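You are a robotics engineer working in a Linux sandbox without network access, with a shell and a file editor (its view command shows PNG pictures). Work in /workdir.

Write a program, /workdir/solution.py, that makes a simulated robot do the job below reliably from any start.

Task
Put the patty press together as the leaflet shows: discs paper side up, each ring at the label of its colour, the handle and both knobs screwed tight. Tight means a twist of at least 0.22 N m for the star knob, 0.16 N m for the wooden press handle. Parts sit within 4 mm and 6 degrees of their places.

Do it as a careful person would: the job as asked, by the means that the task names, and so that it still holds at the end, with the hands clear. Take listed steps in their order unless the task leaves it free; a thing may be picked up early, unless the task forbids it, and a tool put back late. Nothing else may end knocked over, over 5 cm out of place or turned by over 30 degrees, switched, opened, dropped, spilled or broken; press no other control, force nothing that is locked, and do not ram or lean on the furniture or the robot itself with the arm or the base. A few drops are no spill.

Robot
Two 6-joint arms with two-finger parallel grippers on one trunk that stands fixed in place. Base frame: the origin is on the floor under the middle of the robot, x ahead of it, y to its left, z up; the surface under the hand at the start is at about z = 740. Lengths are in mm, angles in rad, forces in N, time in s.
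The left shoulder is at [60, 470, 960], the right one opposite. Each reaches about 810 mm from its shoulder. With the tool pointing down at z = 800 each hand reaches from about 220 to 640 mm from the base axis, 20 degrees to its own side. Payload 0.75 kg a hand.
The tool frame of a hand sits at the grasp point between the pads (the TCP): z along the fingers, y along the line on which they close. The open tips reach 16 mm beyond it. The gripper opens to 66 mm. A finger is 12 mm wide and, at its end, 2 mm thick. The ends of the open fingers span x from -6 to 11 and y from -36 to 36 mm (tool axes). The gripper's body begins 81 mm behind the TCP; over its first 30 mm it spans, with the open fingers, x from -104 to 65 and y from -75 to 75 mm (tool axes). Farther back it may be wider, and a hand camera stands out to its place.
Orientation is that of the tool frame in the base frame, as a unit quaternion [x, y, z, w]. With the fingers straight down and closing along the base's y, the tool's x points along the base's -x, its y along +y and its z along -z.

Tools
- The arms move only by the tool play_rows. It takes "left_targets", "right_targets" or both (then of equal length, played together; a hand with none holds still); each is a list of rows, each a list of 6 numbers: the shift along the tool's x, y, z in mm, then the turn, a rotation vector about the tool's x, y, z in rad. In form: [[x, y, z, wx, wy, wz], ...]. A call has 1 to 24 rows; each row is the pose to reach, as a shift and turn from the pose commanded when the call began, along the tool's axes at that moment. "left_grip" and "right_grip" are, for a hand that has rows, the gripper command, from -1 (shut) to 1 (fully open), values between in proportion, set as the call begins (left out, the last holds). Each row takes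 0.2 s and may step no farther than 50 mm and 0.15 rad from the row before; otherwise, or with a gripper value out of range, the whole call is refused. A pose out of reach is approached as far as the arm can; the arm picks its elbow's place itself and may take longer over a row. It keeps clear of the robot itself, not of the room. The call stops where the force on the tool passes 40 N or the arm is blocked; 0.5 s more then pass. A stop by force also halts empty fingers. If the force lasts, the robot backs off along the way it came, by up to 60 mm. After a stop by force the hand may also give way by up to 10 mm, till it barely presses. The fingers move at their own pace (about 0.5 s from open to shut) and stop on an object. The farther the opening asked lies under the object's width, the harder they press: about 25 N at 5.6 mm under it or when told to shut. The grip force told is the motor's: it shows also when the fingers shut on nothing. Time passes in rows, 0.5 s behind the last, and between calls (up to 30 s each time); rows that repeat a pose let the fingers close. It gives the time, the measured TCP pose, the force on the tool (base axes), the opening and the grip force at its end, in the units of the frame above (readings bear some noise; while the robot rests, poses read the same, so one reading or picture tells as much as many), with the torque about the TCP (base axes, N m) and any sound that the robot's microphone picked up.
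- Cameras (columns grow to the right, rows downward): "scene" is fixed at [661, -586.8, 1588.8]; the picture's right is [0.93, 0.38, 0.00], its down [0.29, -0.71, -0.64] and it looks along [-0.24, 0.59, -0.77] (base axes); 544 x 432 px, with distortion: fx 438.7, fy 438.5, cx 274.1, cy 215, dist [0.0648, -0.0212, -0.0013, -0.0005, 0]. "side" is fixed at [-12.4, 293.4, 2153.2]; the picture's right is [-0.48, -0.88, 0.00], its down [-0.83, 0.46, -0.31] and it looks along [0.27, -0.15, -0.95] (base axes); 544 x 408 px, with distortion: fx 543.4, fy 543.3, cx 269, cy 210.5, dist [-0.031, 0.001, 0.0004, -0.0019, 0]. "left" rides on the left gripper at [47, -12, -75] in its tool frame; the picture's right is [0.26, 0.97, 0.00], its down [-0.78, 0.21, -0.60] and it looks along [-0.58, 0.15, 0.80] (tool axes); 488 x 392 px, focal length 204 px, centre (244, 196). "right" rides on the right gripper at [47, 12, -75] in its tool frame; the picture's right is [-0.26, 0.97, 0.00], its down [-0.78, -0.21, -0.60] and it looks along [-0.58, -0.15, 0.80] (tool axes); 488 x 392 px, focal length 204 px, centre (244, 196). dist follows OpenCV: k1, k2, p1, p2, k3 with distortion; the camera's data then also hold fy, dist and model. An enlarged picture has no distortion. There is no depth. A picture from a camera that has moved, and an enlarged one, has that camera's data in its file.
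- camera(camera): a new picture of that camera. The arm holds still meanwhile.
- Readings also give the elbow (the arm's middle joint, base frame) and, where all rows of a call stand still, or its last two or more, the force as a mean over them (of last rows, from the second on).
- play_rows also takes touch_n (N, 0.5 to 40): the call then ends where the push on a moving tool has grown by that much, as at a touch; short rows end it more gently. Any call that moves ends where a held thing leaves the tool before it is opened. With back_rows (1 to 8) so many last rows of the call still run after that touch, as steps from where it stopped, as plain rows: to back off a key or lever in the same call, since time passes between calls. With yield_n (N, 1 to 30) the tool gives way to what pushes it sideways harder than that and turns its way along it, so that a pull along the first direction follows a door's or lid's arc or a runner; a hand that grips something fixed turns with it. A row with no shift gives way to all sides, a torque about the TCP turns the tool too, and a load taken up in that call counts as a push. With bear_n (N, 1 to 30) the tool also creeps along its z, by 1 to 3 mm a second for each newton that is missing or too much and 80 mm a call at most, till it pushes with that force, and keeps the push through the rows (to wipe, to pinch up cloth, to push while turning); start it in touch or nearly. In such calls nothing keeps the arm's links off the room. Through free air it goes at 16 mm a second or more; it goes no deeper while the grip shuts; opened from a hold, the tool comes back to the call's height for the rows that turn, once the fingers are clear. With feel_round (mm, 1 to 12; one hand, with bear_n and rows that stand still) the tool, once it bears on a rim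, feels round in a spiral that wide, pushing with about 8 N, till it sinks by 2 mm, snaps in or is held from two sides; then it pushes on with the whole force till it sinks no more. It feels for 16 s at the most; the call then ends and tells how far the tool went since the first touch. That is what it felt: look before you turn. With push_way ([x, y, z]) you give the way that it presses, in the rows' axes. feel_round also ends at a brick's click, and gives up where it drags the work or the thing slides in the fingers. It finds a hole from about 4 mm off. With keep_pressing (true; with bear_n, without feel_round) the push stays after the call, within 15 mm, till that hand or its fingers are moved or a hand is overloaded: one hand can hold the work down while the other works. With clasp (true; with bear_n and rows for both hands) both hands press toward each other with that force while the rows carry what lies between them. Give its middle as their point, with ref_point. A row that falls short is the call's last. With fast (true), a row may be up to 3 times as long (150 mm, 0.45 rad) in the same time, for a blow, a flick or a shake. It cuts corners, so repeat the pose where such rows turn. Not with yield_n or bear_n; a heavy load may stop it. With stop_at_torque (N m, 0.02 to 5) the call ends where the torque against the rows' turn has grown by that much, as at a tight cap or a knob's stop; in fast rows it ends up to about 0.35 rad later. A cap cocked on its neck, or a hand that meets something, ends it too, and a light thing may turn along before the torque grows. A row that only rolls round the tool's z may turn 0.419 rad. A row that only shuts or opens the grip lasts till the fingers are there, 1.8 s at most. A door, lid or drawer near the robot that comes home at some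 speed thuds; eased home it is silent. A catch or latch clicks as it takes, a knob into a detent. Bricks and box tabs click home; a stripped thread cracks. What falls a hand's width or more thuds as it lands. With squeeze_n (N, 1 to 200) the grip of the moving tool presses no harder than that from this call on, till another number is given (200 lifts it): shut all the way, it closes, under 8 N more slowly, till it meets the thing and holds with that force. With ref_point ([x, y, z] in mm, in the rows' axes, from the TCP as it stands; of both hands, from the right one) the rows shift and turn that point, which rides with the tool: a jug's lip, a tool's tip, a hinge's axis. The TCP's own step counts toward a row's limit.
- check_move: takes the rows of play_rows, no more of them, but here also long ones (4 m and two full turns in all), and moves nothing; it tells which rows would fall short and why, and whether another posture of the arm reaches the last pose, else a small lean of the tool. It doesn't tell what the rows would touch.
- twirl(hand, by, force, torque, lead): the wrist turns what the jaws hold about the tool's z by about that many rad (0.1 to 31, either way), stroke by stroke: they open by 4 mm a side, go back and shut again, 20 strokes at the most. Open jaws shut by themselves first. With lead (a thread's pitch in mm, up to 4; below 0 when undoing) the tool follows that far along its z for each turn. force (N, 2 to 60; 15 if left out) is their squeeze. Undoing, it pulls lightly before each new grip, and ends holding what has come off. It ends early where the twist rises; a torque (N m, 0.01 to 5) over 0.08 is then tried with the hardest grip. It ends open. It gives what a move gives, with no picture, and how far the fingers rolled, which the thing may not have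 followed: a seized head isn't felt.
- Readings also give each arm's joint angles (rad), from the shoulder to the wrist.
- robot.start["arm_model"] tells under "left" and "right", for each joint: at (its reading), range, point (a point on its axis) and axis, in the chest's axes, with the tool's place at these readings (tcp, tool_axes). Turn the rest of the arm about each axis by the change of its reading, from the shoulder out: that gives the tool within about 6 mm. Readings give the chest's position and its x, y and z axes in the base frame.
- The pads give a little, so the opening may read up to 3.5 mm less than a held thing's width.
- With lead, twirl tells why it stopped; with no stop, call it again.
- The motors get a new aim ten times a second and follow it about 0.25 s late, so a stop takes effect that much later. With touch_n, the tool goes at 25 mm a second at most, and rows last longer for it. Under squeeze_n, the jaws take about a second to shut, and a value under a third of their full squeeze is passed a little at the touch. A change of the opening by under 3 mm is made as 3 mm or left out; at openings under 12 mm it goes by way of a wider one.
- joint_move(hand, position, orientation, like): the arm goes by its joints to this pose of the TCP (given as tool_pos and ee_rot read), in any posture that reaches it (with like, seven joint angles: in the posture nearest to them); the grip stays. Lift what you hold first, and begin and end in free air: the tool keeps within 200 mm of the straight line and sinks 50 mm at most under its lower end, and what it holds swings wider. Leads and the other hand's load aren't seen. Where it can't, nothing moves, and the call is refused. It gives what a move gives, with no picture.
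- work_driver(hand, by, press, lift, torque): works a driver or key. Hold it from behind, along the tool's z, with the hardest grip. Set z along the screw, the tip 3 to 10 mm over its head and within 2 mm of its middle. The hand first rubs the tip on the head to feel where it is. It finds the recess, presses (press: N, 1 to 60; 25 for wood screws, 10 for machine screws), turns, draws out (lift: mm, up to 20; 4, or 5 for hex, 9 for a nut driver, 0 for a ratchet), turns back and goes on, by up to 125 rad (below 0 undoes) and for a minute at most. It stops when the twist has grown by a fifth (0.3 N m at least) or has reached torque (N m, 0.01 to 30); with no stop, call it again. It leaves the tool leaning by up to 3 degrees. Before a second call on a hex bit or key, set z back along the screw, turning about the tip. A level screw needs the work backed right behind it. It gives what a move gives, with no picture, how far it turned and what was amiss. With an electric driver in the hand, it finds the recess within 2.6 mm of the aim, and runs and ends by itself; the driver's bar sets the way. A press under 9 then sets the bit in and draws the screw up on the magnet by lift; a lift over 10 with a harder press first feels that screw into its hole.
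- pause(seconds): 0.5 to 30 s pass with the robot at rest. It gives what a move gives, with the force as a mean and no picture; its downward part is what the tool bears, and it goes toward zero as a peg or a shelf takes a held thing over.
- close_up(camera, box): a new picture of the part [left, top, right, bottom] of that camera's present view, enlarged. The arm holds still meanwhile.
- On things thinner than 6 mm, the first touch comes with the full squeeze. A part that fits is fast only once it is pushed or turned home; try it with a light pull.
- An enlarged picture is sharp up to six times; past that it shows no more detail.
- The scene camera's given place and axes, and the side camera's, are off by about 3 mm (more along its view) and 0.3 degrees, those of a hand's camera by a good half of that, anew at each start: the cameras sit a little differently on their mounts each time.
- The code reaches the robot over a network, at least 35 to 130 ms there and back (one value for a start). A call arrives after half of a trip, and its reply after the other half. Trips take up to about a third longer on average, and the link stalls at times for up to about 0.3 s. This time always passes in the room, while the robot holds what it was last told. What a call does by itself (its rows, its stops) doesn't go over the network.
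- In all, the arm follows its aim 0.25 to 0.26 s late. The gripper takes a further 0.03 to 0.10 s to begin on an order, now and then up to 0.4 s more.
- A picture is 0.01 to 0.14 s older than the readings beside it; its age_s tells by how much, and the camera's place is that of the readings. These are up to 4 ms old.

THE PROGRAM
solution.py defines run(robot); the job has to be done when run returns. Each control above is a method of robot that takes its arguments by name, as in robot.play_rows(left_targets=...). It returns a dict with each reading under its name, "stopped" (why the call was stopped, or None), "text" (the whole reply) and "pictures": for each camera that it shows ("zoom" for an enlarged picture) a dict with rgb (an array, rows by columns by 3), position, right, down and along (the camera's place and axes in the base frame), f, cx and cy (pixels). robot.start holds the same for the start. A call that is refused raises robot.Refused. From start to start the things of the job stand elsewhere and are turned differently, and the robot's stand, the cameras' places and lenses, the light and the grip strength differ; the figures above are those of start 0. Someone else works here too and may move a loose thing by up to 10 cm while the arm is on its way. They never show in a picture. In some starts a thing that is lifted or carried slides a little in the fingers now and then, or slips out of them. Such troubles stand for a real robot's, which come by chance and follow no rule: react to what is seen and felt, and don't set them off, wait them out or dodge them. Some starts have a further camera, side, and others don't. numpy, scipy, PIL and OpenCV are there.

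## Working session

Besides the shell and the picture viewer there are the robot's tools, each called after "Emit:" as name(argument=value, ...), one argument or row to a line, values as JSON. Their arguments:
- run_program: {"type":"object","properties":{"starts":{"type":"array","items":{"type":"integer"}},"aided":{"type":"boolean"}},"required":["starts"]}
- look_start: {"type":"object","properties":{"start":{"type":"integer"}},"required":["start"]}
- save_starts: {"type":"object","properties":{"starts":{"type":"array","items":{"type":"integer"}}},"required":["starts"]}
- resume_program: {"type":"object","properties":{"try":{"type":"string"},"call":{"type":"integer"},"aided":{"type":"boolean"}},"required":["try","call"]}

Start 0 reads:
clock: 0.0
left_tool_pos: [376.4, 180.5, 1002.7]
left_ee_rot: [0.002, 1.0, 0.005, -0.005]
left_ft_force: [0.8, 0.1, -0.3]
left_wrist_torque: [-0.01, 0.0, 0.03]
left_gripper_width: 65.9
left_grasp_force: 0.0
left_joint angles: [0.742, 0.257, 0.0, 1.424, 0.0, 1.477, 0.737]
left_elbow: [158.8, 380.1, 1234.8]
right_tool_pos: [319.0, -151.1, 1066.6]
right_ee_rot: [-0.002, 1.0, -0.006, -0.004]
right_ft_force: [-1.2, -0.4, 0.5]
right_wrist_torque: [0.04, 0.01, 0.02]
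right_gripper_width: 65.9
right_grasp_force: 0.0
right_joint angles: [0.888, 0.188, 0.0, 1.306, 0.0, 1.662, 0.885]
right_elbow: [132.9, -381.0, 1244.0]
chest position: [0.1, 0.1, 960.1]
chest axes: [[1.0, 0.0004, 0.0], [-0.0004, 1.0, 0.0], [0.0, 0.0, 1.0]]
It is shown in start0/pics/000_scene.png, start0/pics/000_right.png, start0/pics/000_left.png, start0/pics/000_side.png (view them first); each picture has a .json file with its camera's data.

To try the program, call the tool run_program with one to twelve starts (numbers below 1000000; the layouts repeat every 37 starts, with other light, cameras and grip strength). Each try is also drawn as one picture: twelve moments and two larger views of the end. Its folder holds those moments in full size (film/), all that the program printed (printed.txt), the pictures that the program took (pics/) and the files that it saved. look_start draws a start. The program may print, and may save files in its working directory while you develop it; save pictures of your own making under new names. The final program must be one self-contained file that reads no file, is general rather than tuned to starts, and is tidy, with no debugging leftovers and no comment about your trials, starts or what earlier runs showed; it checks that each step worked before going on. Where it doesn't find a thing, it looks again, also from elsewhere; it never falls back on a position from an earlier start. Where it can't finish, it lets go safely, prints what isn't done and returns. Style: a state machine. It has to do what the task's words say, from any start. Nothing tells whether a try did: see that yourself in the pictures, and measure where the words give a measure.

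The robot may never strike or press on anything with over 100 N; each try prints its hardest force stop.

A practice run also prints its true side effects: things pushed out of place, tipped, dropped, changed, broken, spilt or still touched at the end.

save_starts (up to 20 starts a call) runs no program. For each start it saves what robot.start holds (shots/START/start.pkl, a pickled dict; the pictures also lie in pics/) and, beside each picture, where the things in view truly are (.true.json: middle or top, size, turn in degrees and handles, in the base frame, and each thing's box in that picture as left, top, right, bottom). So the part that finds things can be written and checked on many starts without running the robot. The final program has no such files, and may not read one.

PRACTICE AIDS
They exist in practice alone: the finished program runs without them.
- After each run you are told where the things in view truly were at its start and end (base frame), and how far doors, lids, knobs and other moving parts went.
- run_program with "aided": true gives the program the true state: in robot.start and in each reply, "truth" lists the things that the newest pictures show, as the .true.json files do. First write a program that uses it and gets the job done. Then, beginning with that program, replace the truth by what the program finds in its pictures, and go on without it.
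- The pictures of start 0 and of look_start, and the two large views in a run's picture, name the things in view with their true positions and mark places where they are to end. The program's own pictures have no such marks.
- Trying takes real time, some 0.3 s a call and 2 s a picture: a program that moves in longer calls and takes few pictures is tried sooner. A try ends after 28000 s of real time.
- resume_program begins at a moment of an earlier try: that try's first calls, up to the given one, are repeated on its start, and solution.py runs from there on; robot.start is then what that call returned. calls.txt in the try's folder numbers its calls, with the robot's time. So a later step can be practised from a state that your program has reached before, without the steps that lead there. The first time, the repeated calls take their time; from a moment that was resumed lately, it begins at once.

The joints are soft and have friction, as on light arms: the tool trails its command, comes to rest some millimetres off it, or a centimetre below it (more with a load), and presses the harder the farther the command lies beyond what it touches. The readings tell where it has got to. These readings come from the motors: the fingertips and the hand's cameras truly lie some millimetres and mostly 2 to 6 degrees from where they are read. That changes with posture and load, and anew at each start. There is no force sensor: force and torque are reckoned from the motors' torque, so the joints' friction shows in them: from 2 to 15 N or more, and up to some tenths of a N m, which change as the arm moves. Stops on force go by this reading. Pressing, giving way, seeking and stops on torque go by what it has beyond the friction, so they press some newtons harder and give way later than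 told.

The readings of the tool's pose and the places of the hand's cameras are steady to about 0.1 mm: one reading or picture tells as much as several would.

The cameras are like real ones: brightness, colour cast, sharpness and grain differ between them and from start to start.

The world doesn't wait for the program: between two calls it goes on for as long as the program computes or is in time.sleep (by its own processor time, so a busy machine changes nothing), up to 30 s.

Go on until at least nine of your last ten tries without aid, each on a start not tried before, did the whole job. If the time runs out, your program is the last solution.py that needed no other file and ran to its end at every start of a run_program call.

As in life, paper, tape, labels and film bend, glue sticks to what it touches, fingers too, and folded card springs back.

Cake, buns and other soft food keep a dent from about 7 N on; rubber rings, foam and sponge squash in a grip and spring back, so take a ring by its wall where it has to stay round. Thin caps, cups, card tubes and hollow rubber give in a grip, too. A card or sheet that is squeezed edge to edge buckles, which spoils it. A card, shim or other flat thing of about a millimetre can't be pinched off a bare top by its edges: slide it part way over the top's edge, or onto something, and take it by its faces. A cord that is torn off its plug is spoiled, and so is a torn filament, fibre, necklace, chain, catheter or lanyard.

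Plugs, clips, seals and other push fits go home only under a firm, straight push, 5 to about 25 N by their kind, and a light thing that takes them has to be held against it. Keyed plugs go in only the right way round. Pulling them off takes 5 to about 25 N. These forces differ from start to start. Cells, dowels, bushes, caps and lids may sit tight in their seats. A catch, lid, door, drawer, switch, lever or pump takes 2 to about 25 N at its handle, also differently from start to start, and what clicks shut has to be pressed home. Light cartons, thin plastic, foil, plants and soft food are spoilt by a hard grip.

```bash
cd /workdir; ls -laR . | head -50; for f in start0/pics/*.json; do echo $f; cat $f; echo; done; nproc; free -g; python3 -c "import cv2, numpy, scipy; print(cv2.__version__, numpy.__version__, scipy.__version__)"
```

```text
.:
total 16
drwxr-xr-x  4 agent agent 4096 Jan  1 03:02 .
drwxr-xr-x 22 root  root  4096 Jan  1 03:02 ..
drwxr-xr-x  2 agent agent 4096 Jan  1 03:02 pics
drwxr-xr-x  3 agent agent 4096 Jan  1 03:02 start0

./pics:
total 8
drwxr-xr-x 2 agent agent 4096 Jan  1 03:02 .
drwxr-xr-x 4 agent agent 4096 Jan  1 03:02 ..

./start0:
total 12
drwxr-xr-x 3 agent agent 4096 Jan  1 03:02 .
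drwxr-xr-x 4 agent agent 4096 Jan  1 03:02 ..
drwxr-xr-x 2 agent agent 4096 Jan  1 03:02 pics

./start0/pics:
total 1268
drwxr-xr-x 2 agent agent   4096 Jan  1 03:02 .
drwxr-xr-x 3 agent agent   4096 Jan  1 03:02 ..
-rw-r--r-- 1 agent agent    196 Jan  1  1970 000_left.json
-rw-r--r-- 1 agent agent 289777 Jan  1  1970 000_left.png
-rw-r--r-- 1 agent agent    198 Jan  1  1970 000_right.json
-rw-r--r-- 1 agent agent 251022 Jan  1  1970 000_right.png
-rw-r--r-- 1 agent agent    274 Jan  1  1970 000_scene.json
-rw-r--r-- 1 agent agent 374574 Jan  1  1970 000_scene.png
-rw-r--r-- 1 agent agent    272 Jan  1  1970 000_side.json
-rw-r--r-- 1 agent agent 350437 Jan  1  1970 000_side.png
start0/pics/000_left.json
{"position": [330.0, 168.0, 1078.2], "right": [-0.2533, 0.9673, 0.0138], "down": [0.7835, 0.1967, 0.5894], "along": [0.5674, 0.1601, -0.8078], "f": 204.1, "cx": 244.0, "cy": 196.0, "age_s": 0.024}
start0/pics/000_right.json
{"position": [273.2, -137.2, 1142.3], "right": [0.2523, 0.9676, -0.0131], "down": [0.7826, -0.196, 0.5909], "along": [0.5692, -0.1593, -0.8066], "f": 204.1, "cx": 244.0, "cy": 196.0, "age_s": 0.041}
start0/pics/000_scene.json
{"position": [661.0, -586.8, 1588.8], "right": [0.9258, 0.3779, 0.0], "down": [0.2912, -0.7133, -0.6375], "along": [-0.2409, 0.5902, -0.7705], "f": 438.7, "cx": 274.1, "cy": 215.0, "fy": 438.5, "dist": [0.0648, -0.0212, -0.0013, -0.0005, 0], "model": "radial", "age_s": 0.1}
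start0/pics/000_side.json
{"position": [-12.4, 293.4, 2153.2], "right": [-0.4825, -0.8759, 0.0], "down": [-0.8338, 0.4594, -0.3061], "along": [0.2681, -0.1477, -0.952], "f": 543.4, "cx": 269.0, "cy": 210.5, "fy": 543.3, "dist": [-0.031, 0.001, 0.0004, -0.0019, 0], "model": "radial", "age_s": 0.09}
2
               total        used        free      shared  buff/cache   available
Mem:               3           0           3           0           0           3
Swap:              0           0           0
4.12.0 2.3.5 1.16.1
```

View /workdir/start0/pics/000_scene.png

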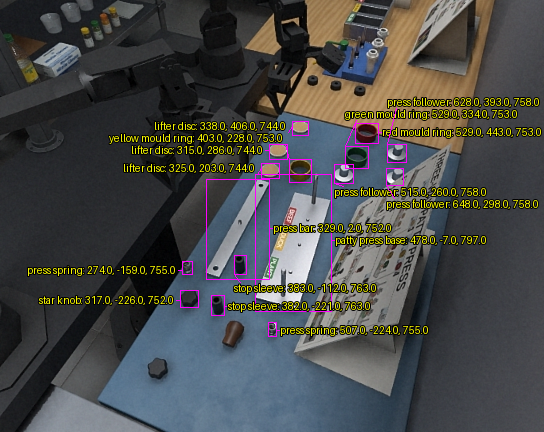

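View /workdir/start0/pics/000_right.png

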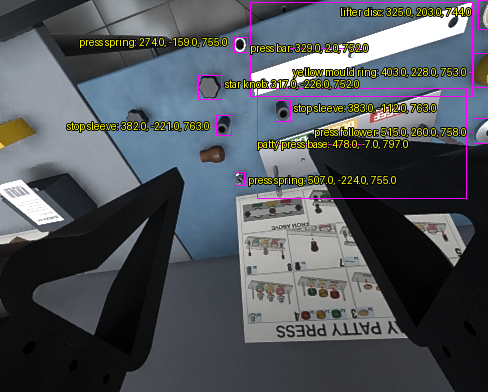

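View /workdir/start0/pics/000_left.png

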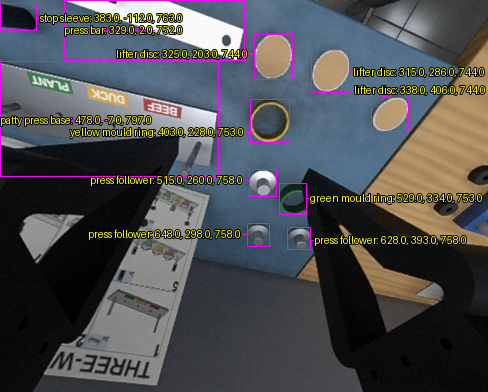

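View /workdir/start0/pics/000_side.png

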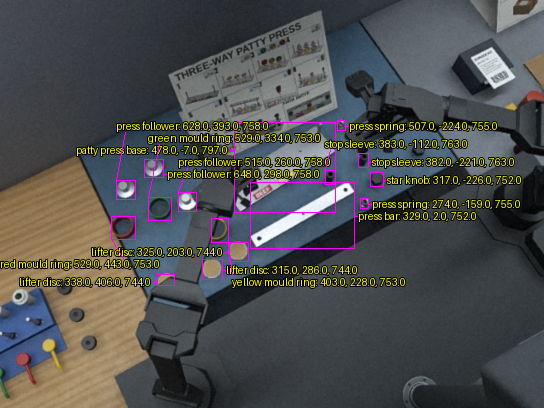

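Emit:
save_starts(
  starts=[0,1,2,3,4,5,6,7,8,9,10,11,12,13,14,15,16,17,18,19],
)

```text
shots/0: start.pkl, pics/000_scene.true.json, pics/000_right.true.json, pics/000_left.true.json, pics/000_side.true.json
shots/1: start.pkl, pics/000_scene.true.json, pics/000_right.true.json, pics/000_left.true.json, pics/000_side.true.json
shots/2: start.pkl, pics/000_scene.true.json, pics/000_right.true.json, pics/000_left.true.json, pics/000_side.true.json
shots/3: start.pkl, pics/000_scene.true.json, pics/000_right.true.json, pics/000_left.true.json, pics/000_side.true.json
shots/4: start.pkl, pics/000_scene.true.json, pics/000_right.true.json, pics/000_left.true.json, pics/000_side.true.json
shots/5: start.pkl, pics/000_scene.true.json, pics/000_right.true.json, pics/000_left.true.json, pics/000_side.true.json
shots/6: start.pkl, pics/000_scene.true.json, pics/000_right.true.json, pics/000_left.true.json, pics/000_side.true.json
shots/7: start.pkl, pics/000_scene.true.json, pics/000_right.true.json, pics/000_left.true.json, pics/000_side.true.json
shots/8: start.pkl, pics/000_scene.true.json, pics/000_right.true.json, pics/000_left.true.json, pics/000_side.true.json
shots/9: start.pkl, pics/000_scene.true.json, pics/000_right.true.json, pics/000_left.true.json, pics/000_side.true.json
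shots/10: start.pkl, pics/000_scene.true.json, pics/000_right.true.json, pics/000_left.true.json, pics/000_side.true.json
shots/11: start.pkl, pics/000_scene.true.json, pics/000_right.true.json, pics/000_left.true.json, pics/000_side.true.json
shots/12: start.pkl, pics/000_scene.true.json, pics/000_right.true.json, pics/000_left.true.json, pics/000_side.true.json
shots/13: start.pkl, pics/000_scene.true.json, pics/000_right.true.json, pics/000_left.true.json, pics/000_side.true.json
shots/14: start.pkl, pics/000_scene.true.json, pics/000_right.true.json, pics/000_left.true.json, pics/000_side.true.json
shots/15: start.pkl, pics/000_scene.true.json, pics/000_right.true.json, pics/000_left.true.json, pics/000_side.true.json
shots/16: start.pkl, pics/000_scene.true.json, pics/000_right.true.json, pics/000_left.true.json, pics/000_side.true.json
shots/17: start.pkl, pics/000_scene.true.json, pics/000_right.true.json, pics/000_left.true.json, pics/000_side.true.json
shots/18: start.pkl, pics/000_scene.true.json, pics/000_right.true.json, pics/000_left.true.json, pics/000_side.true.json
shots/19: start.pkl, pics/000_scene.true.json, pics/000_right.true.json, pics/000_left.true.json, pics/000_side.true.json
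```

```bash
cd /workdir; ls shots shots/0 shots/0/pics; cat shots/0/pics/*scene*.true.json; python3 -c "
import pickle
d=pickle.load(open('shots/0/start.pkl','rb'))
for k,v in d.items():
    if k=='pictures':
        for c,p in v.items(): print(c,{a:(b if a!='rgb' else b.shape) for a,b in p.items()})
    else: print(k,':',v)
"
```

```text
shots:
0
1
10
11
12
13
14
15
16
17
18
19
2
3
4
5
6
7
8
9

shots/0:
pics
start.pkl

shots/0/pics:
000_left.json
000_left.png
000_left.true.json
000_right.json
000_right.png
000_right.true.json
000_scene.json
000_scene.png
000_scene.true.json
000_side.json
000_side.png
000_side.true.json
{"time_s": 0.0, "things": [{"name": "patty press base", "centre": [478.0, -7.0, 797.0], "size": [320.0, 96.0, 114.0], "yaw": -85.0, "tilt": 0, "foot_top_z": [740.0, 854.0], "box": [255, 174, 331, 311]}, {"name": "lifter disc", "centre": [325.0, 203.0, 744.0], "size": [50.0, 50.0, 9.0], "yaw": -91.0, "tilt": 0, "foot_top_z": [740.0, 749.0], "box": [261, 163, 279, 178]}, {"name": "red mould ring", "centre": [529.0, 443.0, 753.0], "size": [59.0, 59.0, 26.0], "yaw": 151.0, "tilt": 0, "foot_top_z": [740.0, 766.0], "box": [355, 123, 378, 143]}, {"name": "press follower", "centre": [515.0, 260.0, 758.0], "size": [50.0, 50.0, 36.0], "yaw": 180.0, "tilt": 0, "foot_top_z": [740.0, 776.0], "box": [334, 164, 353, 183]}, {"name": "lifter disc", "centre": [315.0, 286.0, 744.0], "size": [50.0, 50.0, 9.0], "yaw": 29.0, "tilt": 0, "foot_top_z": [740.0, 749.0], "box": [269, 144, 287, 159]}, {"name": "yellow mould ring", "centre": [403.0, 228.0, 753.0], "size": [59.0, 59.0, 26.0], "yaw": 83.0, "tilt": 0, "foot_top_z": [740.0, 766.0], "box": [289, 159, 311, 182]}, {"name": "press follower", "centre": [648.0, 298.0, 758.0], "size": [50.0, 50.0, 36.0], "yaw": -125.0, "tilt":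 0, "foot_top_z": [740.0, 776.0], "box": [386, 168, 403, 185]}, {"name": "lifter disc", "centre": [338.0, 406.0, 744.0], "size": [50.0, 50.0, 9.0], "yaw": 63.0, "tilt": 0, "foot_top_z": [740.0, 749.0], "box": [292, 121, 308, 135]}, {"name": "green mould ring", "centre": [529.0, 334.0, 753.0], "size": [59.0, 59.0, 26.0], "yaw": -94.0, "tilt": 0, "foot_top_z": [740.0, 766.0], "box": [345, 146, 368, 168]}, {"name": "press follower", "centre": [628.0, 393.0, 758.0], "size": [50.0, 50.0, 36.0], "yaw": 13.0, "tilt": 0, "foot_top_z": [740.0, 776.0], "box": [387, 144, 406, 162]}, {"name": "press bar", "centre": [329.0, 2.0, 752.0], "size": [310.0, 34.0, 24.0], "yaw": -89.0, "tilt": 0, "foot_top_z": [740.0, 764.0], "box": [206, 179, 269, 279]}, {"name": "stop sleeve", "centre": [382.0, -221.0, 763.0], "size": [22.0, 22.0, 46.0], "yaw": -53.0, "tilt": 0, "foot_top_z": [740.0, 786.0], "box": [211, 295, 224, 315]}, {"name": "press spring", "centre": [507.0, -224.0, 755.0], "size": [19.0, 18.0, 30.0], "yaw": 157.0, "tilt": 0, "foot_top_z": [740.0, 770.0], "box": [268, 322, 276, 336]}, {"name": "stop sleeve", "centre": [383.0, -112.0, 763.0], "size": [22.0, 22.0, 46.0], "yaw": 24.0, "tilt": 0, "foot_top_z": [740.0, 786.0], "box": [234, 255, 246, 274]}, {"name": "press spring", "centre": [274.0, -159.0, 755.0], "size": [19.0, 18.0, 30.0], "yaw": 51.0, "tilt": 0, "foot_top_z": [740.0, 770.0], "box": [182, 261, 192, 274]}, {"name": "star knob", "centre": [317.0, -226.0, 752.0], "size": [38.0, 33.0, 24.0], "yaw": -45.0, "tilt": 0, "foot_top_z": [740.0, 764.0], "box": [180, 290, 198, 307]}]}stopped : None
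text : clock: 0.0
left_tool_pos: [376.4, 180.5, 1002.7]
left_ee_rot: [0.002, 1.0, 0.005, -0.005]
left_ft_force: [0.8, 0.1, -0.3]
left_wrist_torque: [-0.01, 0.0, 0.03]
left_gripper_width: 65.9
left_grasp_force: 0.0
left_joint angles: [0.742, 0.257, 0.0, 1.424, 0.0, 1.477, 0.737]
left_elbow: [158.8, 380.1, 1234.8]
right_tool_pos: [319.0, -151.1, 1066.6]
right_ee_rot: [-0.002, 1.0, -0.006, -0.004]
right_ft_force: [-1.2, -0.4, 0.5]
right_wrist_torque: [0.04, 0.01, 0.02]
right_gripper_width: 65.9
right_grasp_force: 0.0
right_joint angles: [0.888, 0.188, 0.0, 1.306, 0.0, 1.662, 0.885]
right_elbow: [132.9, -381.0, 1244.0]
chest position: [0.1, 0.1, 960.1]
chest axes: [[1.0, 0.0004, 0.0], [-0.0004, 1.0, 0.0], [0.0, 0.0, 1.0]]
clock : 0.0
left_tool_pos : [376.4, 180.5, 1002.7]
left_ee_rot : [0.002, 1.0, 0.005, -0.005]
left_ft_force : [0.8, 0.1, -0.3]
left_wrist_torque : [-0.01, 0.0, 0.03]
left_gripper_width : 65.9
left_grasp_force : 0.0
left_joint angles : [0.742, 0.257, 0.0, 1.424, 0.0, 1.477, 0.737]
left_elbow : [158.8, 380.1, 1234.8]
right_tool_pos : [319.0, -151.1, 1066.6]
right_ee_rot : [-0.002, 1.0, -0.006, -0.004]
right_ft_force : [-1.2, -0.4, 0.5]
right_wrist_torque : [0.04, 0.01, 0.02]
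right_gripper_width : 65.9
right_grasp_force : 0.0
right_joint angles : [0.888, 0.188, 0.0, 1.306, 0.0, 1.662, 0.885]
right_elbow : [132.9, -381.0, 1244.0]
chest position : [0.1, 0.1, 960.1]
chest axes : [[1.0, 0.0004, 0.0], [-0.0004, 1.0, 0.0], [0.0, 0.0, 1.0]]
scene {'position': array([ 661. , -586.8, 1588.8]), 'right': array([0.9258, 0.3779, 0.    ]), 'down': array([ 0.2912, -0.7133, -0.6375]), 'along': array([-0.2409,  0.5902, -0.7705]), 'f': 438.7, 'cx': 274.1, 'cy': 215.0, 'fy': 438.5, 'dist': array([ 0.0648, -0.0212, -0.0013, -0.0005,  0.    ]), 'model': 'radial', 'age_s': 0.1, 'rgb': (432, 544, 3)}
right {'position': array([ 273.2, -137.2, 1142.3]), 'right': array([ 0.2523,  0.9676, -0.0131]), 'down': array([ 0.7826, -0.196 ,  0.5909]), 'along': array([ 0.5692, -0.1593, -0.8066]), 'f': 204.1, 'cx': 244.0, 'cy': 196.0, 'age_s': 0.041, 'rgb': (392, 488, 3)}
left {'position': array([ 330. ,  168. , 1078.2]), 'right': array([-0.2533,  0.9673,  0.0138]), 'down': array([0.7835, 0.1967, 0.5894]), 'along': array([ 0.5674,  0.1601, -0.8078]), 'f': 204.1, 'cx': 244.0, 'cy': 196.0, 'age_s': 0.024, 'rgb': (392, 488, 3)}
side {'position': array([ -12.4,  293.4, 2153.2]), 'right': array([-0.4825, -0.8759,  0.    ]), 'down': array([-0.8338,  0.4594, -0.3061]), 'along': array([ 0.2681, -0.1477, -0.952 ]), 'f': 543.4, 'cx': 269.0, 'cy': 210.5, 'fy': 543.3, 'dist': array([-0.031 ,  0.001 ,  0.0004, -0.0019,  0.    ]), 'model': 'radial', 'age_s': 0.09, 'rgb': (408, 544, 3)}
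arm_model : {'left': {'at': [0.74089, 0.25656, 0.0, 1.42332, 0.00087, 1.4769, 0.7367], 'range': [[-3.05433, 3.05433], [-1.81514, 1.22173], [0.0, 0.0], [0.03491, 3.10669], [-3.05433, 3.05433], [-1.8326, 2.19911], [-3.05433, 3.05433]], 'point': [[60.0, 470.0, -48.1], [60.0, 470.0, 0.0], [60.0, 470.0, 0.0], [158.7, 379.7, 275.1], [305.4, 245.5, 253.3], [378.7, 178.5, 242.4], [377.5, 179.5, 137.7]], 'axis': [[0.0, 0.0, -1.0], [0.675, 0.7379, 0.0], [0.0, 0.0, 0.0], [0.675, 0.7379, 0.0], [-0.7335, 0.6709, 0.1089], [0.6749, 0.7379, -0.0008], [0.0118, -0.0096, 0.9999]], 'slides': [False, False, False, False, False, False, False], 'tcp': [376.4, 180.4, 42.7], 'tool_axes': [[-0.9999, 0.0033, 0.011], [0.0034, 0.9999, 0.0096], [-0.011, 0.0096, -0.9999]]}, 'right': {'at': [0.88837, 0.18867, 0.0, 1.30638, 0.00017, 1.66225, 0.88418], 'range': [[-3.05433, 3.05433], [-1.81514, 1.22173], [0.0, 0.0], [0.03491, 3.10669], [-3.05433, 3.05433], [-1.8326, 2.19911], [-3.05433, 3.05433]], 'point': [[60.0, -470.0, -48.0], [60.0, -470.0, 0.0], [60.0, -470.0, 0.0], [132.4, -380.9, 283.5], [258.2, -226.2, 298.6], [321.0, -148.8, 306.2], [320.0, -150.0, 201.5]], 'axis': [[0.0, 0.0, 1.0], [-0.7761, 0.6307, 0.0], [0.0, 0.0, 0.0], [-0.7761, 0.6307, 0.0], [0.6289, 0.7738, 0.0757], [-0.7761, 0.6306, 0.0002], [-0.0102, -0.0121, -0.9999]], 'slides': [False, False, False, False, False, False, False], 'tcp': [319.1, -151.2, 106.5], 'tool_axes': [[-1.0, -0.0034, 0.0094], [-0.0035, 0.9999, -0.0121], [-0.0094, -0.0121, -0.9999]]}}
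```

```bash
cd /workdir; mkdir -p tmp; cat > tools_montage.py <<'EOF'
import sys, cv2, numpy as np
def montage(files, out, cols=2, scale=1.0, labels=None):
    ims=[cv2.imread(f) if isinstance(f,str) else f for f in files]
    ims=[cv2.resize(i,None,fx=scale,fy=scale,interpolation=cv2.INTER_CUBIC if scale>1 else cv2.INTER_AREA) for i in ims]
    h=max(i.shape[0] for i in ims); w=max(i.shape[1] for i in ims)
    rows=(len(ims)+cols-1)//cols
    M=np.zeros((rows*h,cols*w,3),np.uint8)
    for k,i in enumerate(ims):
        r,c=divmod(k,cols); M[r*h:r*h+i.shape[0],c*w:c*w+i.shape[1]]=i
        lab = labels[k] if labels else (files[k][-28:] if isinstance(files[k],str) else str(k))
        cv2.putText(M,lab,(c*w+3,r*h+13),cv2.FONT_HERSHEY_SIMPLEX,0.45,(0,255,255),1)
    cv2.imwrite(out,M)
if __name__=='__main__':
    montage(sys.argv[4:],sys.argv[1],int(sys.argv[2]),float(sys.argv[3]))
EOF
python3 tools_montage.py tmp/m.png 3 1 shots/{0,1,2,3,4,5,6,7,8}/pics/000_scene.png
cat > solution.py <<'EOF'
def run(robot):
    r = robot.close_up(camera="right", box=[230,180,470,350])
    print(r["text"])
    for k,p in r["pictures"].items():
        print(k, {a:(b if a!='rgb' else b.shape) for a,b in p.items()})
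    r = robot.close_up(camera="side", box=[160,0,350,140])
    r = robot.close_up(camera="scene", box=[170,110,430,390])
    r = robot.close_up(camera="scene", box=[170,240,290,360])
    r = robot.close_up(camera="scene", box=[250,110,410,210])
    r = robot.close_up(camera="scene", box=[190,165,350,320])
EOF
```

```text
(no output)
```

View /workdir/tmp/m.png

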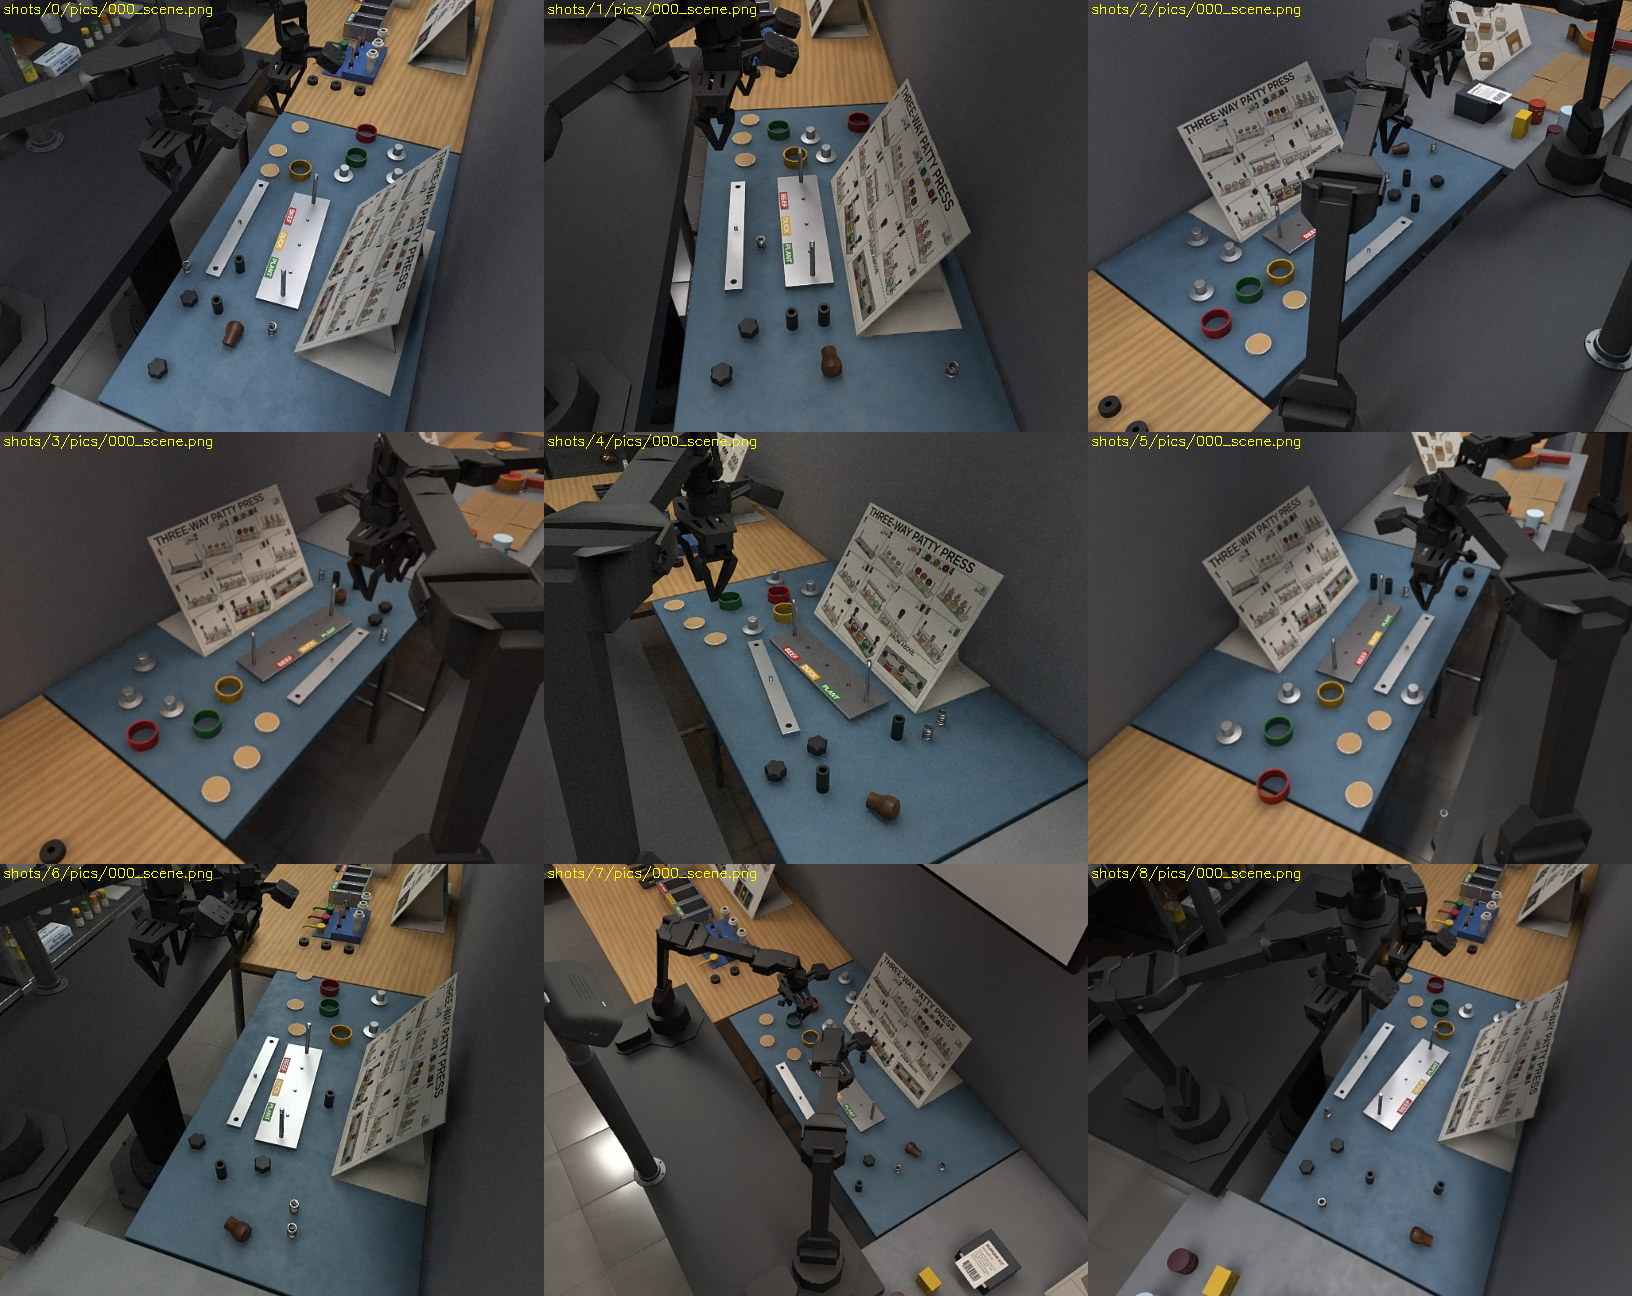

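Emit:
run_program(
  starts=[0],
  aided=true,
)

```text
start 0: the program ran to its end; ended at 1 s after 6 calls; force stops 0; side effects: none; picture: runs/002_start0/film.png
truly, at the start (base frame, mm): patty press base middle [478.0, -7.0, 797.0], turned -85.0 degrees; lifter disc middle [325.0, 203.0, 744.0], turned -91.0 degrees; red mould ring middle [529.0, 443.0, 753.0], turned 151.0 degrees; press follower middle [515.0, 260.0, 758.0], turned 180.0 degrees; lifter disc middle [315.0, 286.0, 744.0], turned 29.0 degrees; yellow mould ring middle [403.0, 228.0, 753.0], turned 83.0 degrees; press follower middle [648.0, 298.0, 758.0], turned -125.0 degrees; lifter disc middle [338.0, 406.0, 744.0], turned 63.0 degrees; green mould ring middle [529.0, 334.0, 753.0], turned -94.0 degrees; press follower middle [628.0, 393.0, 758.0], turned 13.0 degrees; press bar middle [329.0, 2.0, 752.0], turned -89.0 degrees; stop sleeve middle [382.0, -221.0, 763.0], turned -53.0 degrees; press spring middle [507.0, -224.0, 755.0], turned 157.0 degrees; stop sleeve middle [383.0, -112.0, 763.0], turned 24.0 degrees; press spring middle [274.0, -159.0, 755.0], turned 51.0 degrees; star knob middle [317.0, -226.0, 752.0], turned -45.0 degrees
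truly, at the end (base frame, mm): patty press base middle [478.0, -7.0, 797.0], turned -85.0 degrees; lifter disc middle [325.0, 203.0, 744.0], turned -91.0 degrees; red mould ring middle [529.0, 443.0, 753.0], turned 151.0 degrees; press follower middle [515.0, 260.0, 758.0], turned 180.0 degrees; lifter disc middle [315.0, 286.0, 744.0], turned 29.0 degrees; yellow mould ring middle [403.0, 228.0, 753.0], turned 83.0 degrees; press follower middle [648.0, 298.0, 758.0], turned -125.0 degrees; lifter disc middle [338.0, 406.0, 744.0], turned 63.0 degrees; green mould ring middle [529.0, 334.0, 753.0], turned -94.0 degrees; press follower middle [628.0, 393.0, 758.0], turned 13.0 degrees; press bar middle [329.0, 2.0, 752.0], turned -89.0 degrees; stop sleeve middle [382.0, -221.0, 763.0], turned -53.0 degrees; press spring middle [507.0, -224.0, 755.0], turned 157.0 degrees; stop sleeve middle [383.0, -112.0, 763.0], turned 24.0 degrees; press spring middle [274.0, -159.0, 755.0], turned 51.0 degrees; star knob middle [317.0, -226.0, 752.0], turned -45.0 degrees
2.03 times; it has an f, cx and cy of its own
zoom {'position': array([ 273.1, -137.3, 1142.3]), 'right': array([ 0.2527,  0.9675, -0.0131]), 'down': array([ 0.7825, -0.1964,  0.5909]), 'along': array([ 0.5691, -0.1595, -0.8066]), 'f': 415.0, 'cx': 28.5, 'cy': 55.7, 'age_s': 0.031, 'rgb': (392, 488, 3)}
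```

```bash
cd /workdir; ls -R runs/002_start0; cat runs/002_start0/printed.txt | head -40; cat runs/002_start0/calls.txt; python3 tools_montage.py tmp/m.png 3 1 runs/002_start0/pics/*zoom*.png
```

```text
runs/002_start0:
calls.txt
film
film.png
pics
printed.txt
solution.py

runs/002_start0/film:
00_0s.png
01_0s.png
02_0s.png
03_0s.png
04_0s.png
05_0s.png
06_1s.png
07_1s.png
08_1s.png
09_1s.png
10_1s.png
11_1s.png

runs/002_start0/pics:
000_left.json
000_left.png
000_right.json
000_right.png
000_scene.json
000_scene.png
000_side.json
000_side.png
001_zoom.json
001_zoom.png
002_zoom.json
002_zoom.png
003_zoom.json
003_zoom.png
004_zoom.json
004_zoom.png
005_zoom.json
005_zoom.png
006_zoom.json
006_zoom.png
2.03 times; it has an f, cx and cy of its own
zoom {'position': array([ 273.1, -137.3, 1142.3]), 'right': array([ 0.2527,  0.9675, -0.0131]), 'down': array([ 0.7825, -0.1964,  0.5909]), 'along': array([ 0.5691, -0.1595, -0.8066]), 'f': 415.0, 'cx': 28.5, 'cy': 55.7, 'age_s': 0.031, 'rgb': (392, 488, 3)}
1 0.1 s close_up
2 0.2 s close_up
3 0.4 s close_up
4 0.5 s close_up
5 0.6 s close_up
6 0.8 s close_up
```

View /workdir/tmp/m.png

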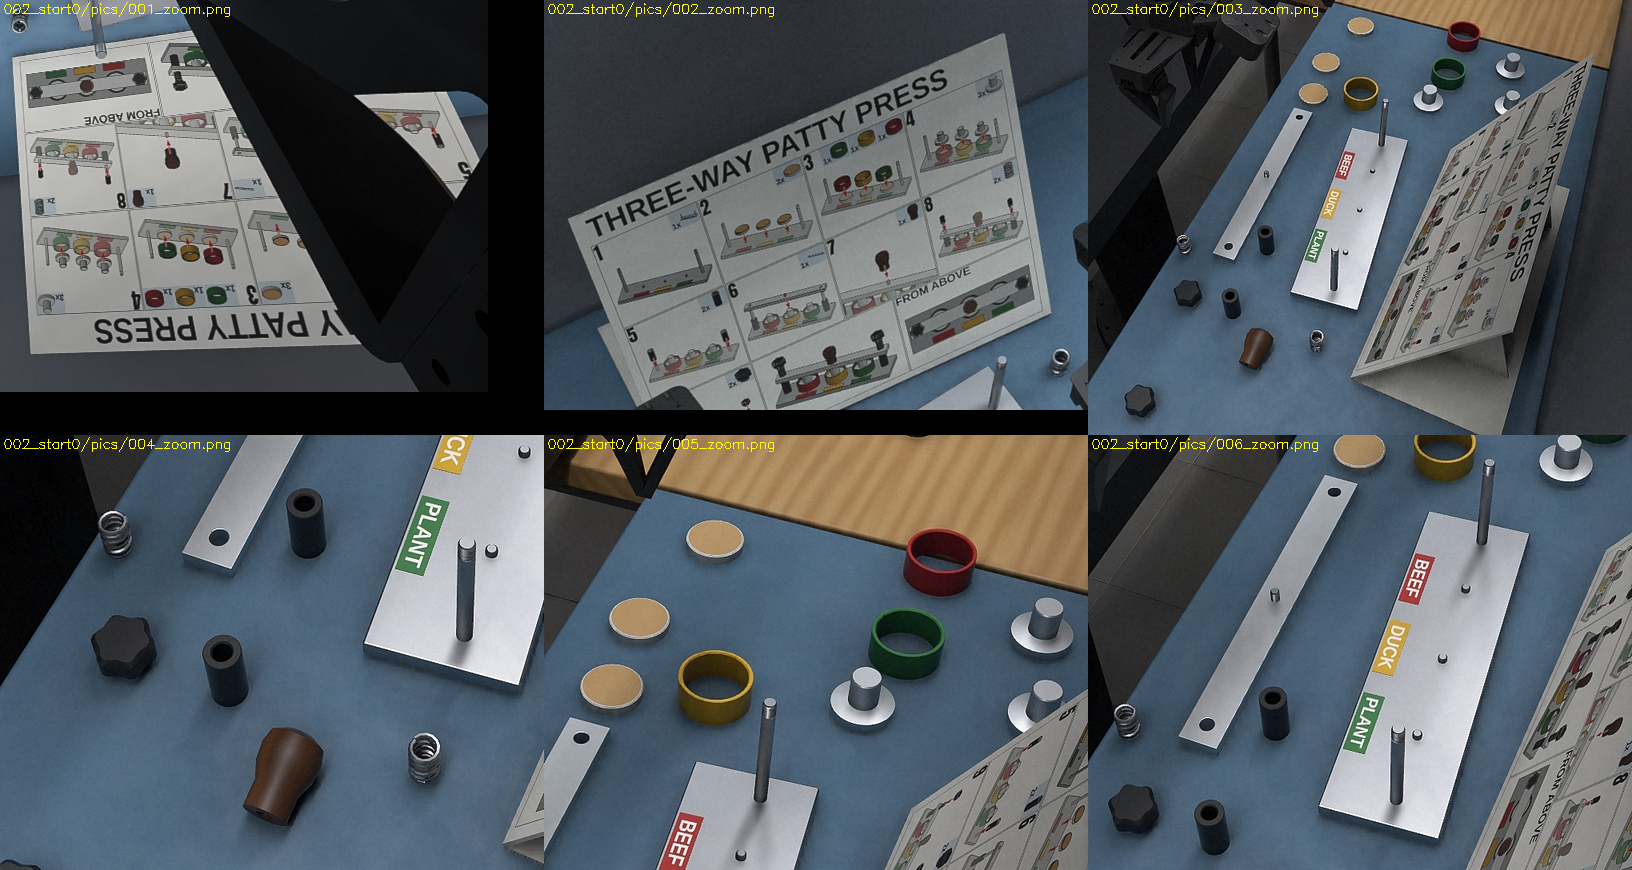

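View /workdir/runs/002_start0/film.png

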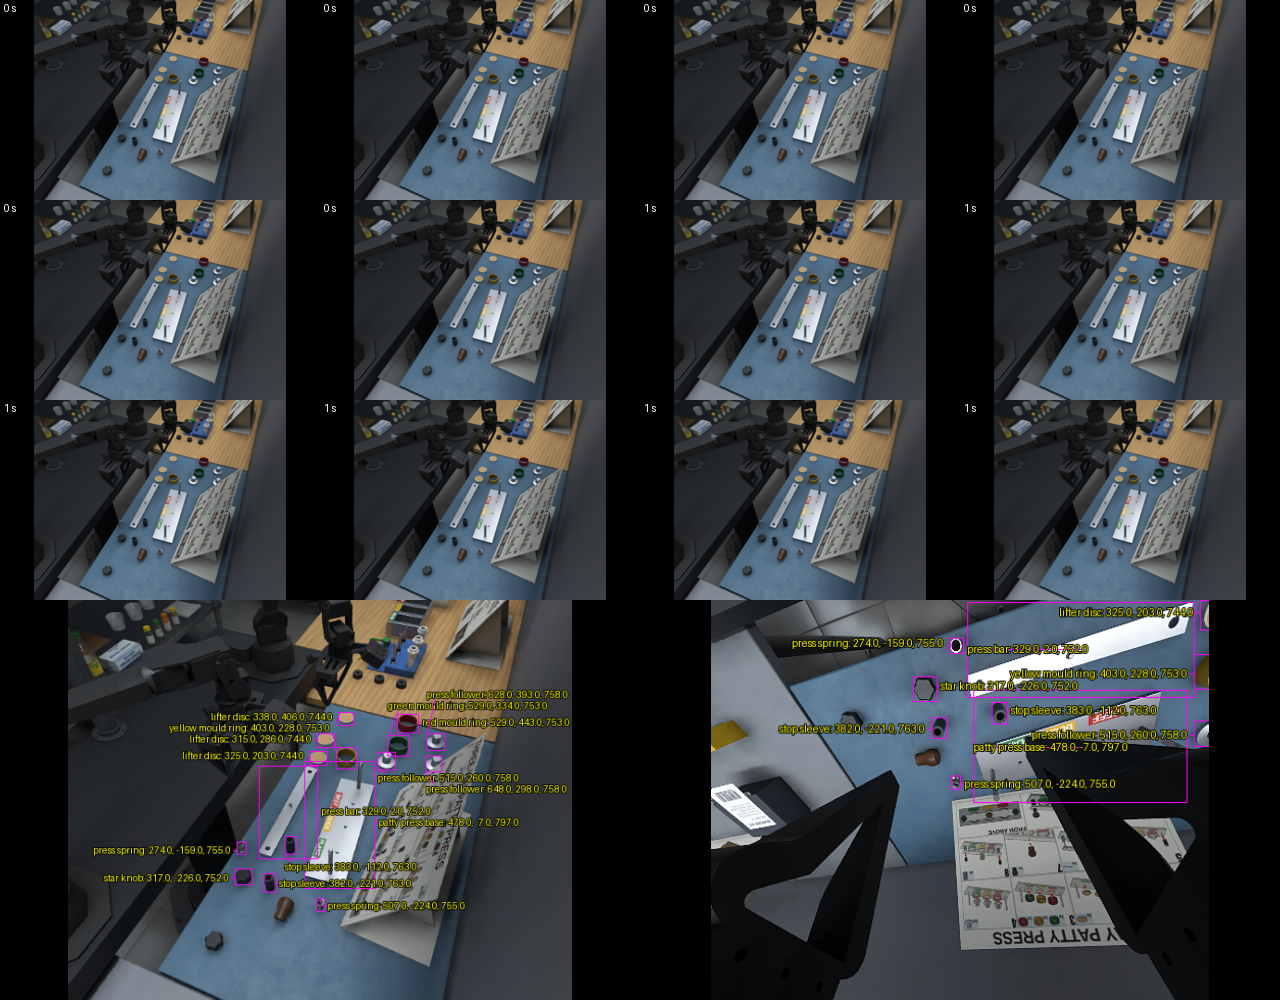

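```bash
cd /workdir; cat > solution.py <<'EOF'
def run(robot):
    for y in (60,110,160):
        for x in (150,200,250):
            r = robot.close_up(camera="scene", box=[x,y,x+91,y+72])
EOF
python3 - <<'EOF'
import pickle, json, numpy as np
for s in range(20):
    d=pickle.load(open(f'shots/{s}/start.pkl','rb'))
    P=d['pictures']
    print(s, list(P), 'scene',P['scene']['position'].round(), P['scene']['f'], P['scene']['rgb'].shape, 'side', P['side']['position'].round() if 'side' in P else None, P['side']['f'] if 'side' in P else None, P['left']['f'], P['left']['rgb'].shape, P['left'].get('dist'), d['chest position'], d['chest axes'][0], d['left_tool_pos'], d['right_tool_pos'])
EOF
```

```text
0 ['scene', 'right', 'left', 'side'] scene [ 661. -587. 1589.] 438.7 (432, 544, 3) side [ -12.  293. 2153.] 543.4 204.1 (392, 488, 3) None [0.1, 0.1, 960.1] [1.0, 0.0004, 0.0] [376.4, 180.5, 1002.7] [319.0, -151.1, 1066.6]
1 ['scene', 'right', 'left', 'side'] scene [ 406. -797. 1548.] 506.0 (432, 544, 3) side [  -22. -1204.  1424.] 543.4 204.1 (392, 488, 3) None [0.0, -0.1, 960.1] [1.0, 0.0004, 0.0] [329.4, 126.5, 1002.8] [312.0, -165.7, 1100.7]
2 ['scene', 'right', 'left', 'side'] scene [-248.  763. 1686.] 575.8 (432, 544, 3) side [ 233.  847. 1151.] 438.8 204.1 (392, 488, 3) None [-0.1, -0.1, 959.8] [1.0, 0.0004, 0.0] [283.7, 52.0, 1073.2] [302.8, -182.7, 1112.2]
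3 ['scene', 'right', 'left', 'side'] scene [  83.  734. 1467.] 440.6 (432, 544, 3) side [ 610.  968. 1180.] 441.1 204.1 (392, 488, 3) None [0.0, -0.2, 960.0] [1.0, 0.0004, 0.0] [315.9, 159.3, 1080.5] [347.9, -51.0, 1001.3]
4 ['scene', 'right', 'left', 'side'] scene [  98. -746. 1401.] 493.6 (432, 544, 3) side [  64.  839. 1293.] 419.4 204.1 (392, 488, 3) None [0.0, 0.0, 960.1] [1.0, 0.0004, 0.0] [310.5, 169.0, 1097.1] [266.4, -111.0, 1067.7]
5 ['scene', 'right', 'left', 'side'] scene [ 153.  773. 1504.] 440.9 (432, 544, 3) side [ -351. -1352.  1545.] 543.4 204.1 (392, 488, 3) None [-0.0, 0.1, 960.0] [1.0, 0.0, 0.0] [325.2, 137.7, 1032.3] [335.4, -108.7, 1002.0]
6 ['scene', 'right', 'left', 'side'] scene [ 677. -733. 1546.] 423.8 (432, 544, 3) side [   7.  770. 1228.] 465.9 204.1 (392, 488, 3) None [0.0, -0.1, 959.9] [1.0, 0.0, 0.0] [342.7, 83.6, 1031.2] [305.8, -177.4, 1113.3]
7 ['scene', 'right', 'left', 'side'] scene [-155. -818. 2347.] 575.8 (432, 544, 3) side [  99. -829. 1323.] 501.4 204.1 (392, 488, 3) None [0.2, 0.1, 959.9] [1.0, 0.0, 0.0] [375.9, 180.7, 1002.8] [337.9, -99.0, 1002.4]
8 ['scene', 'right', 'left', 'side'] scene [ 593. -704. 1686.] 385.6 (432, 544, 3) side [ -35. -880. 1300.] 466.4 204.1 (392, 488, 3) None [-0.1, 0.1, 959.8] [1.0, 0.0004, 0.0] [348.7, 48.5, 1002.0] [329.2, -257.9, 1116.7]
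9 ['scene', 'right', 'left', 'side'] scene [-134.  952. 2204.] 575.8 (432, 544, 3) side [  -13. -1285.  1343.] 543.4 204.1 (392, 488, 3) None [-0.0, 0.0, 959.8] [1.0, 0.0, 0.0] [287.7, 19.6, 1037.0] [274.8, -223.0, 1132.5]
10 ['scene', 'right', 'left', 'side'] scene [ 558.  918. 1812.] 575.8 (432, 544, 3) side [   8. -770. 1252.] 455.9 204.1 (392, 488, 3) None [-0.0, 0.1, 959.8] [1.0, 0.0, 0.0] [343.1, 83.0, 1035.0] [402.8, -224.3, 1003.0]
11 ['scene', 'right', 'left', 'side'] scene [ -299. -1075.  2084.] 575.8 (432, 544, 3) side [ 153.  793. 1296.] 436.5 204.1 (392, 488, 3) None [0.0, 0.1, 960.0] [1.0, 0.0, 0.0] [261.4, 124.2, 1071.8] [315.3, -159.5, 1105.3]
12 ['scene', 'right', 'left', 'side'] scene [ 112.  814. 1407.] 428.6 (432, 544, 3) side [  48. -748. 1313.] 474.4 204.1 (392, 488, 3) None [0.0, -0.0, 960.1] [1.0, 0.0, 0.0] [307.5, 174.0, 1063.5] [335.6, -106.7, 1002.1]
13 ['scene', 'right', 'left', 'side'] scene [  -42. -1077.  1582.] 575.8 (432, 544, 3) side [ 120.  850. 1224.] 498.8 204.1 (392, 488, 3) None [0.1, -0.1, 960.0] [1.0, 0.0, 0.0] [337.6, 103.0, 1003.7] [358.5, -214.0, 1038.8]
14 ['scene', 'right', 'left', 'side'] scene [ 244. -761. 1424.] 472.6 (432, 544, 3) side [ 143.  880. 1182.] 427.8 204.1 (392, 488, 3) None [0.3, 0.1, 959.9] [1.0, 0.0, 0.0] [375.8, 180.6, 1002.5] [273.1, -93.0, 1068.8]
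15 ['scene', 'right', 'left', 'side'] scene [ 651. -667. 1648.] 398.6 (432, 544, 3) side [ 107. -964. 1191.] 491.3 204.1 (392, 488, 3) None [-0.0, -0.0, 960.2] [1.0, 0.0, 0.0] [351.7, 6.3, 1001.8] [324.4, -263.6, 1062.6]
16 ['scene', 'right', 'left', 'side'] scene [ 319. -748. 1640.] 448.1 (432, 544, 3) side [ 150.  881. 1147.] 526.1 204.1 (392, 488, 3) None [-0.0, 0.0, 960.1] [1.0, 0.0, 0.0] [328.4, 130.5, 1031.1] [271.4, -97.9, 1056.6]
17 ['scene', 'right', 'left', 'side'] scene [ 159. -772. 1418.] 463.4 (432, 544, 3) side [ -203. -1476.  1518.] 543.4 204.1 (392, 488, 3) None [0.1, -0.1, 960.1] [1.0, 0.0, 0.0] [330.0, 124.6, 1002.4] [308.6, -171.3, 1077.8]
18 ['scene', 'right', 'left', 'side'] scene [ 521. -836. 1906.] 575.8 (432, 544, 3) side [  47.  823. 1187.] 454.7 204.1 (392, 488, 3) None [-0.1, 0.0, 960.0] [1.0, 0.0, 0.0] [323.9, 141.3, 1030.3] [269.0, -104.8, 1066.9]
19 ['scene', 'right', 'left', 'side'] scene [ 377. -726. 1620.] 425.1 (432, 544, 3) side [  25.  819. 1195.] 483.2 204.1 (392, 488, 3) None [0.2, 0.1, 960.2] [1.0, 0.0, 0.0] [273.5, 93.1, 1074.7] [279.0, -216.7, 1132.6]
```

Emit:
run_program(
  starts=[3],
)

```text
start 3: the program ran to its end; ended at 1 s after 9 calls; force stops 0; side effects: none; picture: runs/003_start3/film.png
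truly, at the start (base frame, mm): patty press base middle [550.0, 35.0, 797.0], turned -98.0 degrees; lifter disc middle [449.0, 282.0, 744.0], turned -86.0 degrees; red mould ring middle [620.0, 463.0, 753.0], turned 90.0 degrees; press follower middle [785.0, 324.0, 758.0], turned -176.0 degrees; lifter disc middle [427.0, 373.0, 744.0], turned -95.0 degrees; yellow mould ring middle [569.0, 267.0, 753.0], turned -68.0 degrees; press follower middle [633.0, 378.0, 758.0], turned 45.0 degrees; lifter disc middle [426.0, 458.0, 744.0], turned 66.0 degrees; green mould ring middle [541.0, 365.0, 753.0], turned -115.0 degrees; press follower middle [720.0, 415.0, 758.0], turned -35.0 degrees; press bar middle [440.0, 50.0, 752.0], turned -90.0 degrees; stop sleeve middle [560.0, -276.0, 763.0], turned 68.0 degrees; press spring middle [387.0, -112.0, 755.0], turned -100.0 degrees; stop sleeve middle [614.0, -249.0, 763.0], turned -176.0 degrees; press spring middle [669.0, -255.0, 755.0], turned -149.0 degrees; star knob middle [436.0, -156.0, 752.0], turned -99.0 degrees
truly, at the end (base frame, mm): patty press base middle [550.0, 35.0, 797.0], turned -98.0 degrees; lifter disc middle [449.0, 282.0, 744.0], turned -86.0 degrees; red mould ring middle [620.0, 463.0, 753.0], turned 90.0 degrees; press follower middle [785.0, 324.0, 758.0], turned -176.0 degrees; lifter disc middle [427.0, 373.0, 744.0], turned -95.0 degrees; yellow mould ring middle [569.0, 267.0, 753.0], turned -68.0 degrees; press follower middle [633.0, 378.0, 758.0], turned 45.0 degrees; lifter disc middle [426.0, 458.0, 744.0], turned 66.0 degrees; green mould ring middle [541.0, 365.0, 753.0], turned -115.0 degrees; press follower middle [720.0, 415.0, 758.0], turned -35.0 degrees; press bar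 middle [440.0, 50.0, 752.0], turned -90.0 degrees; stop sleeve middle [560.0, -276.0, 763.0], turned 68.0 degrees; press spring middle [387.0, -112.0, 755.0], turned -100.0 degrees; stop sleeve middle [614.0, -249.0, 763.0], turned -176.0 degrees; press spring middle [669.0, -255.0, 755.0], turned -149.0 degrees; star knob middle [436.0, -156.0, 752.0], turned -99.0 degrees
```

```bash
cd /workdir; python3 tools_montage.py tmp/m.png 3 1 runs/003_start3/pics/*zoom*.png
```

```text
(no output)
```

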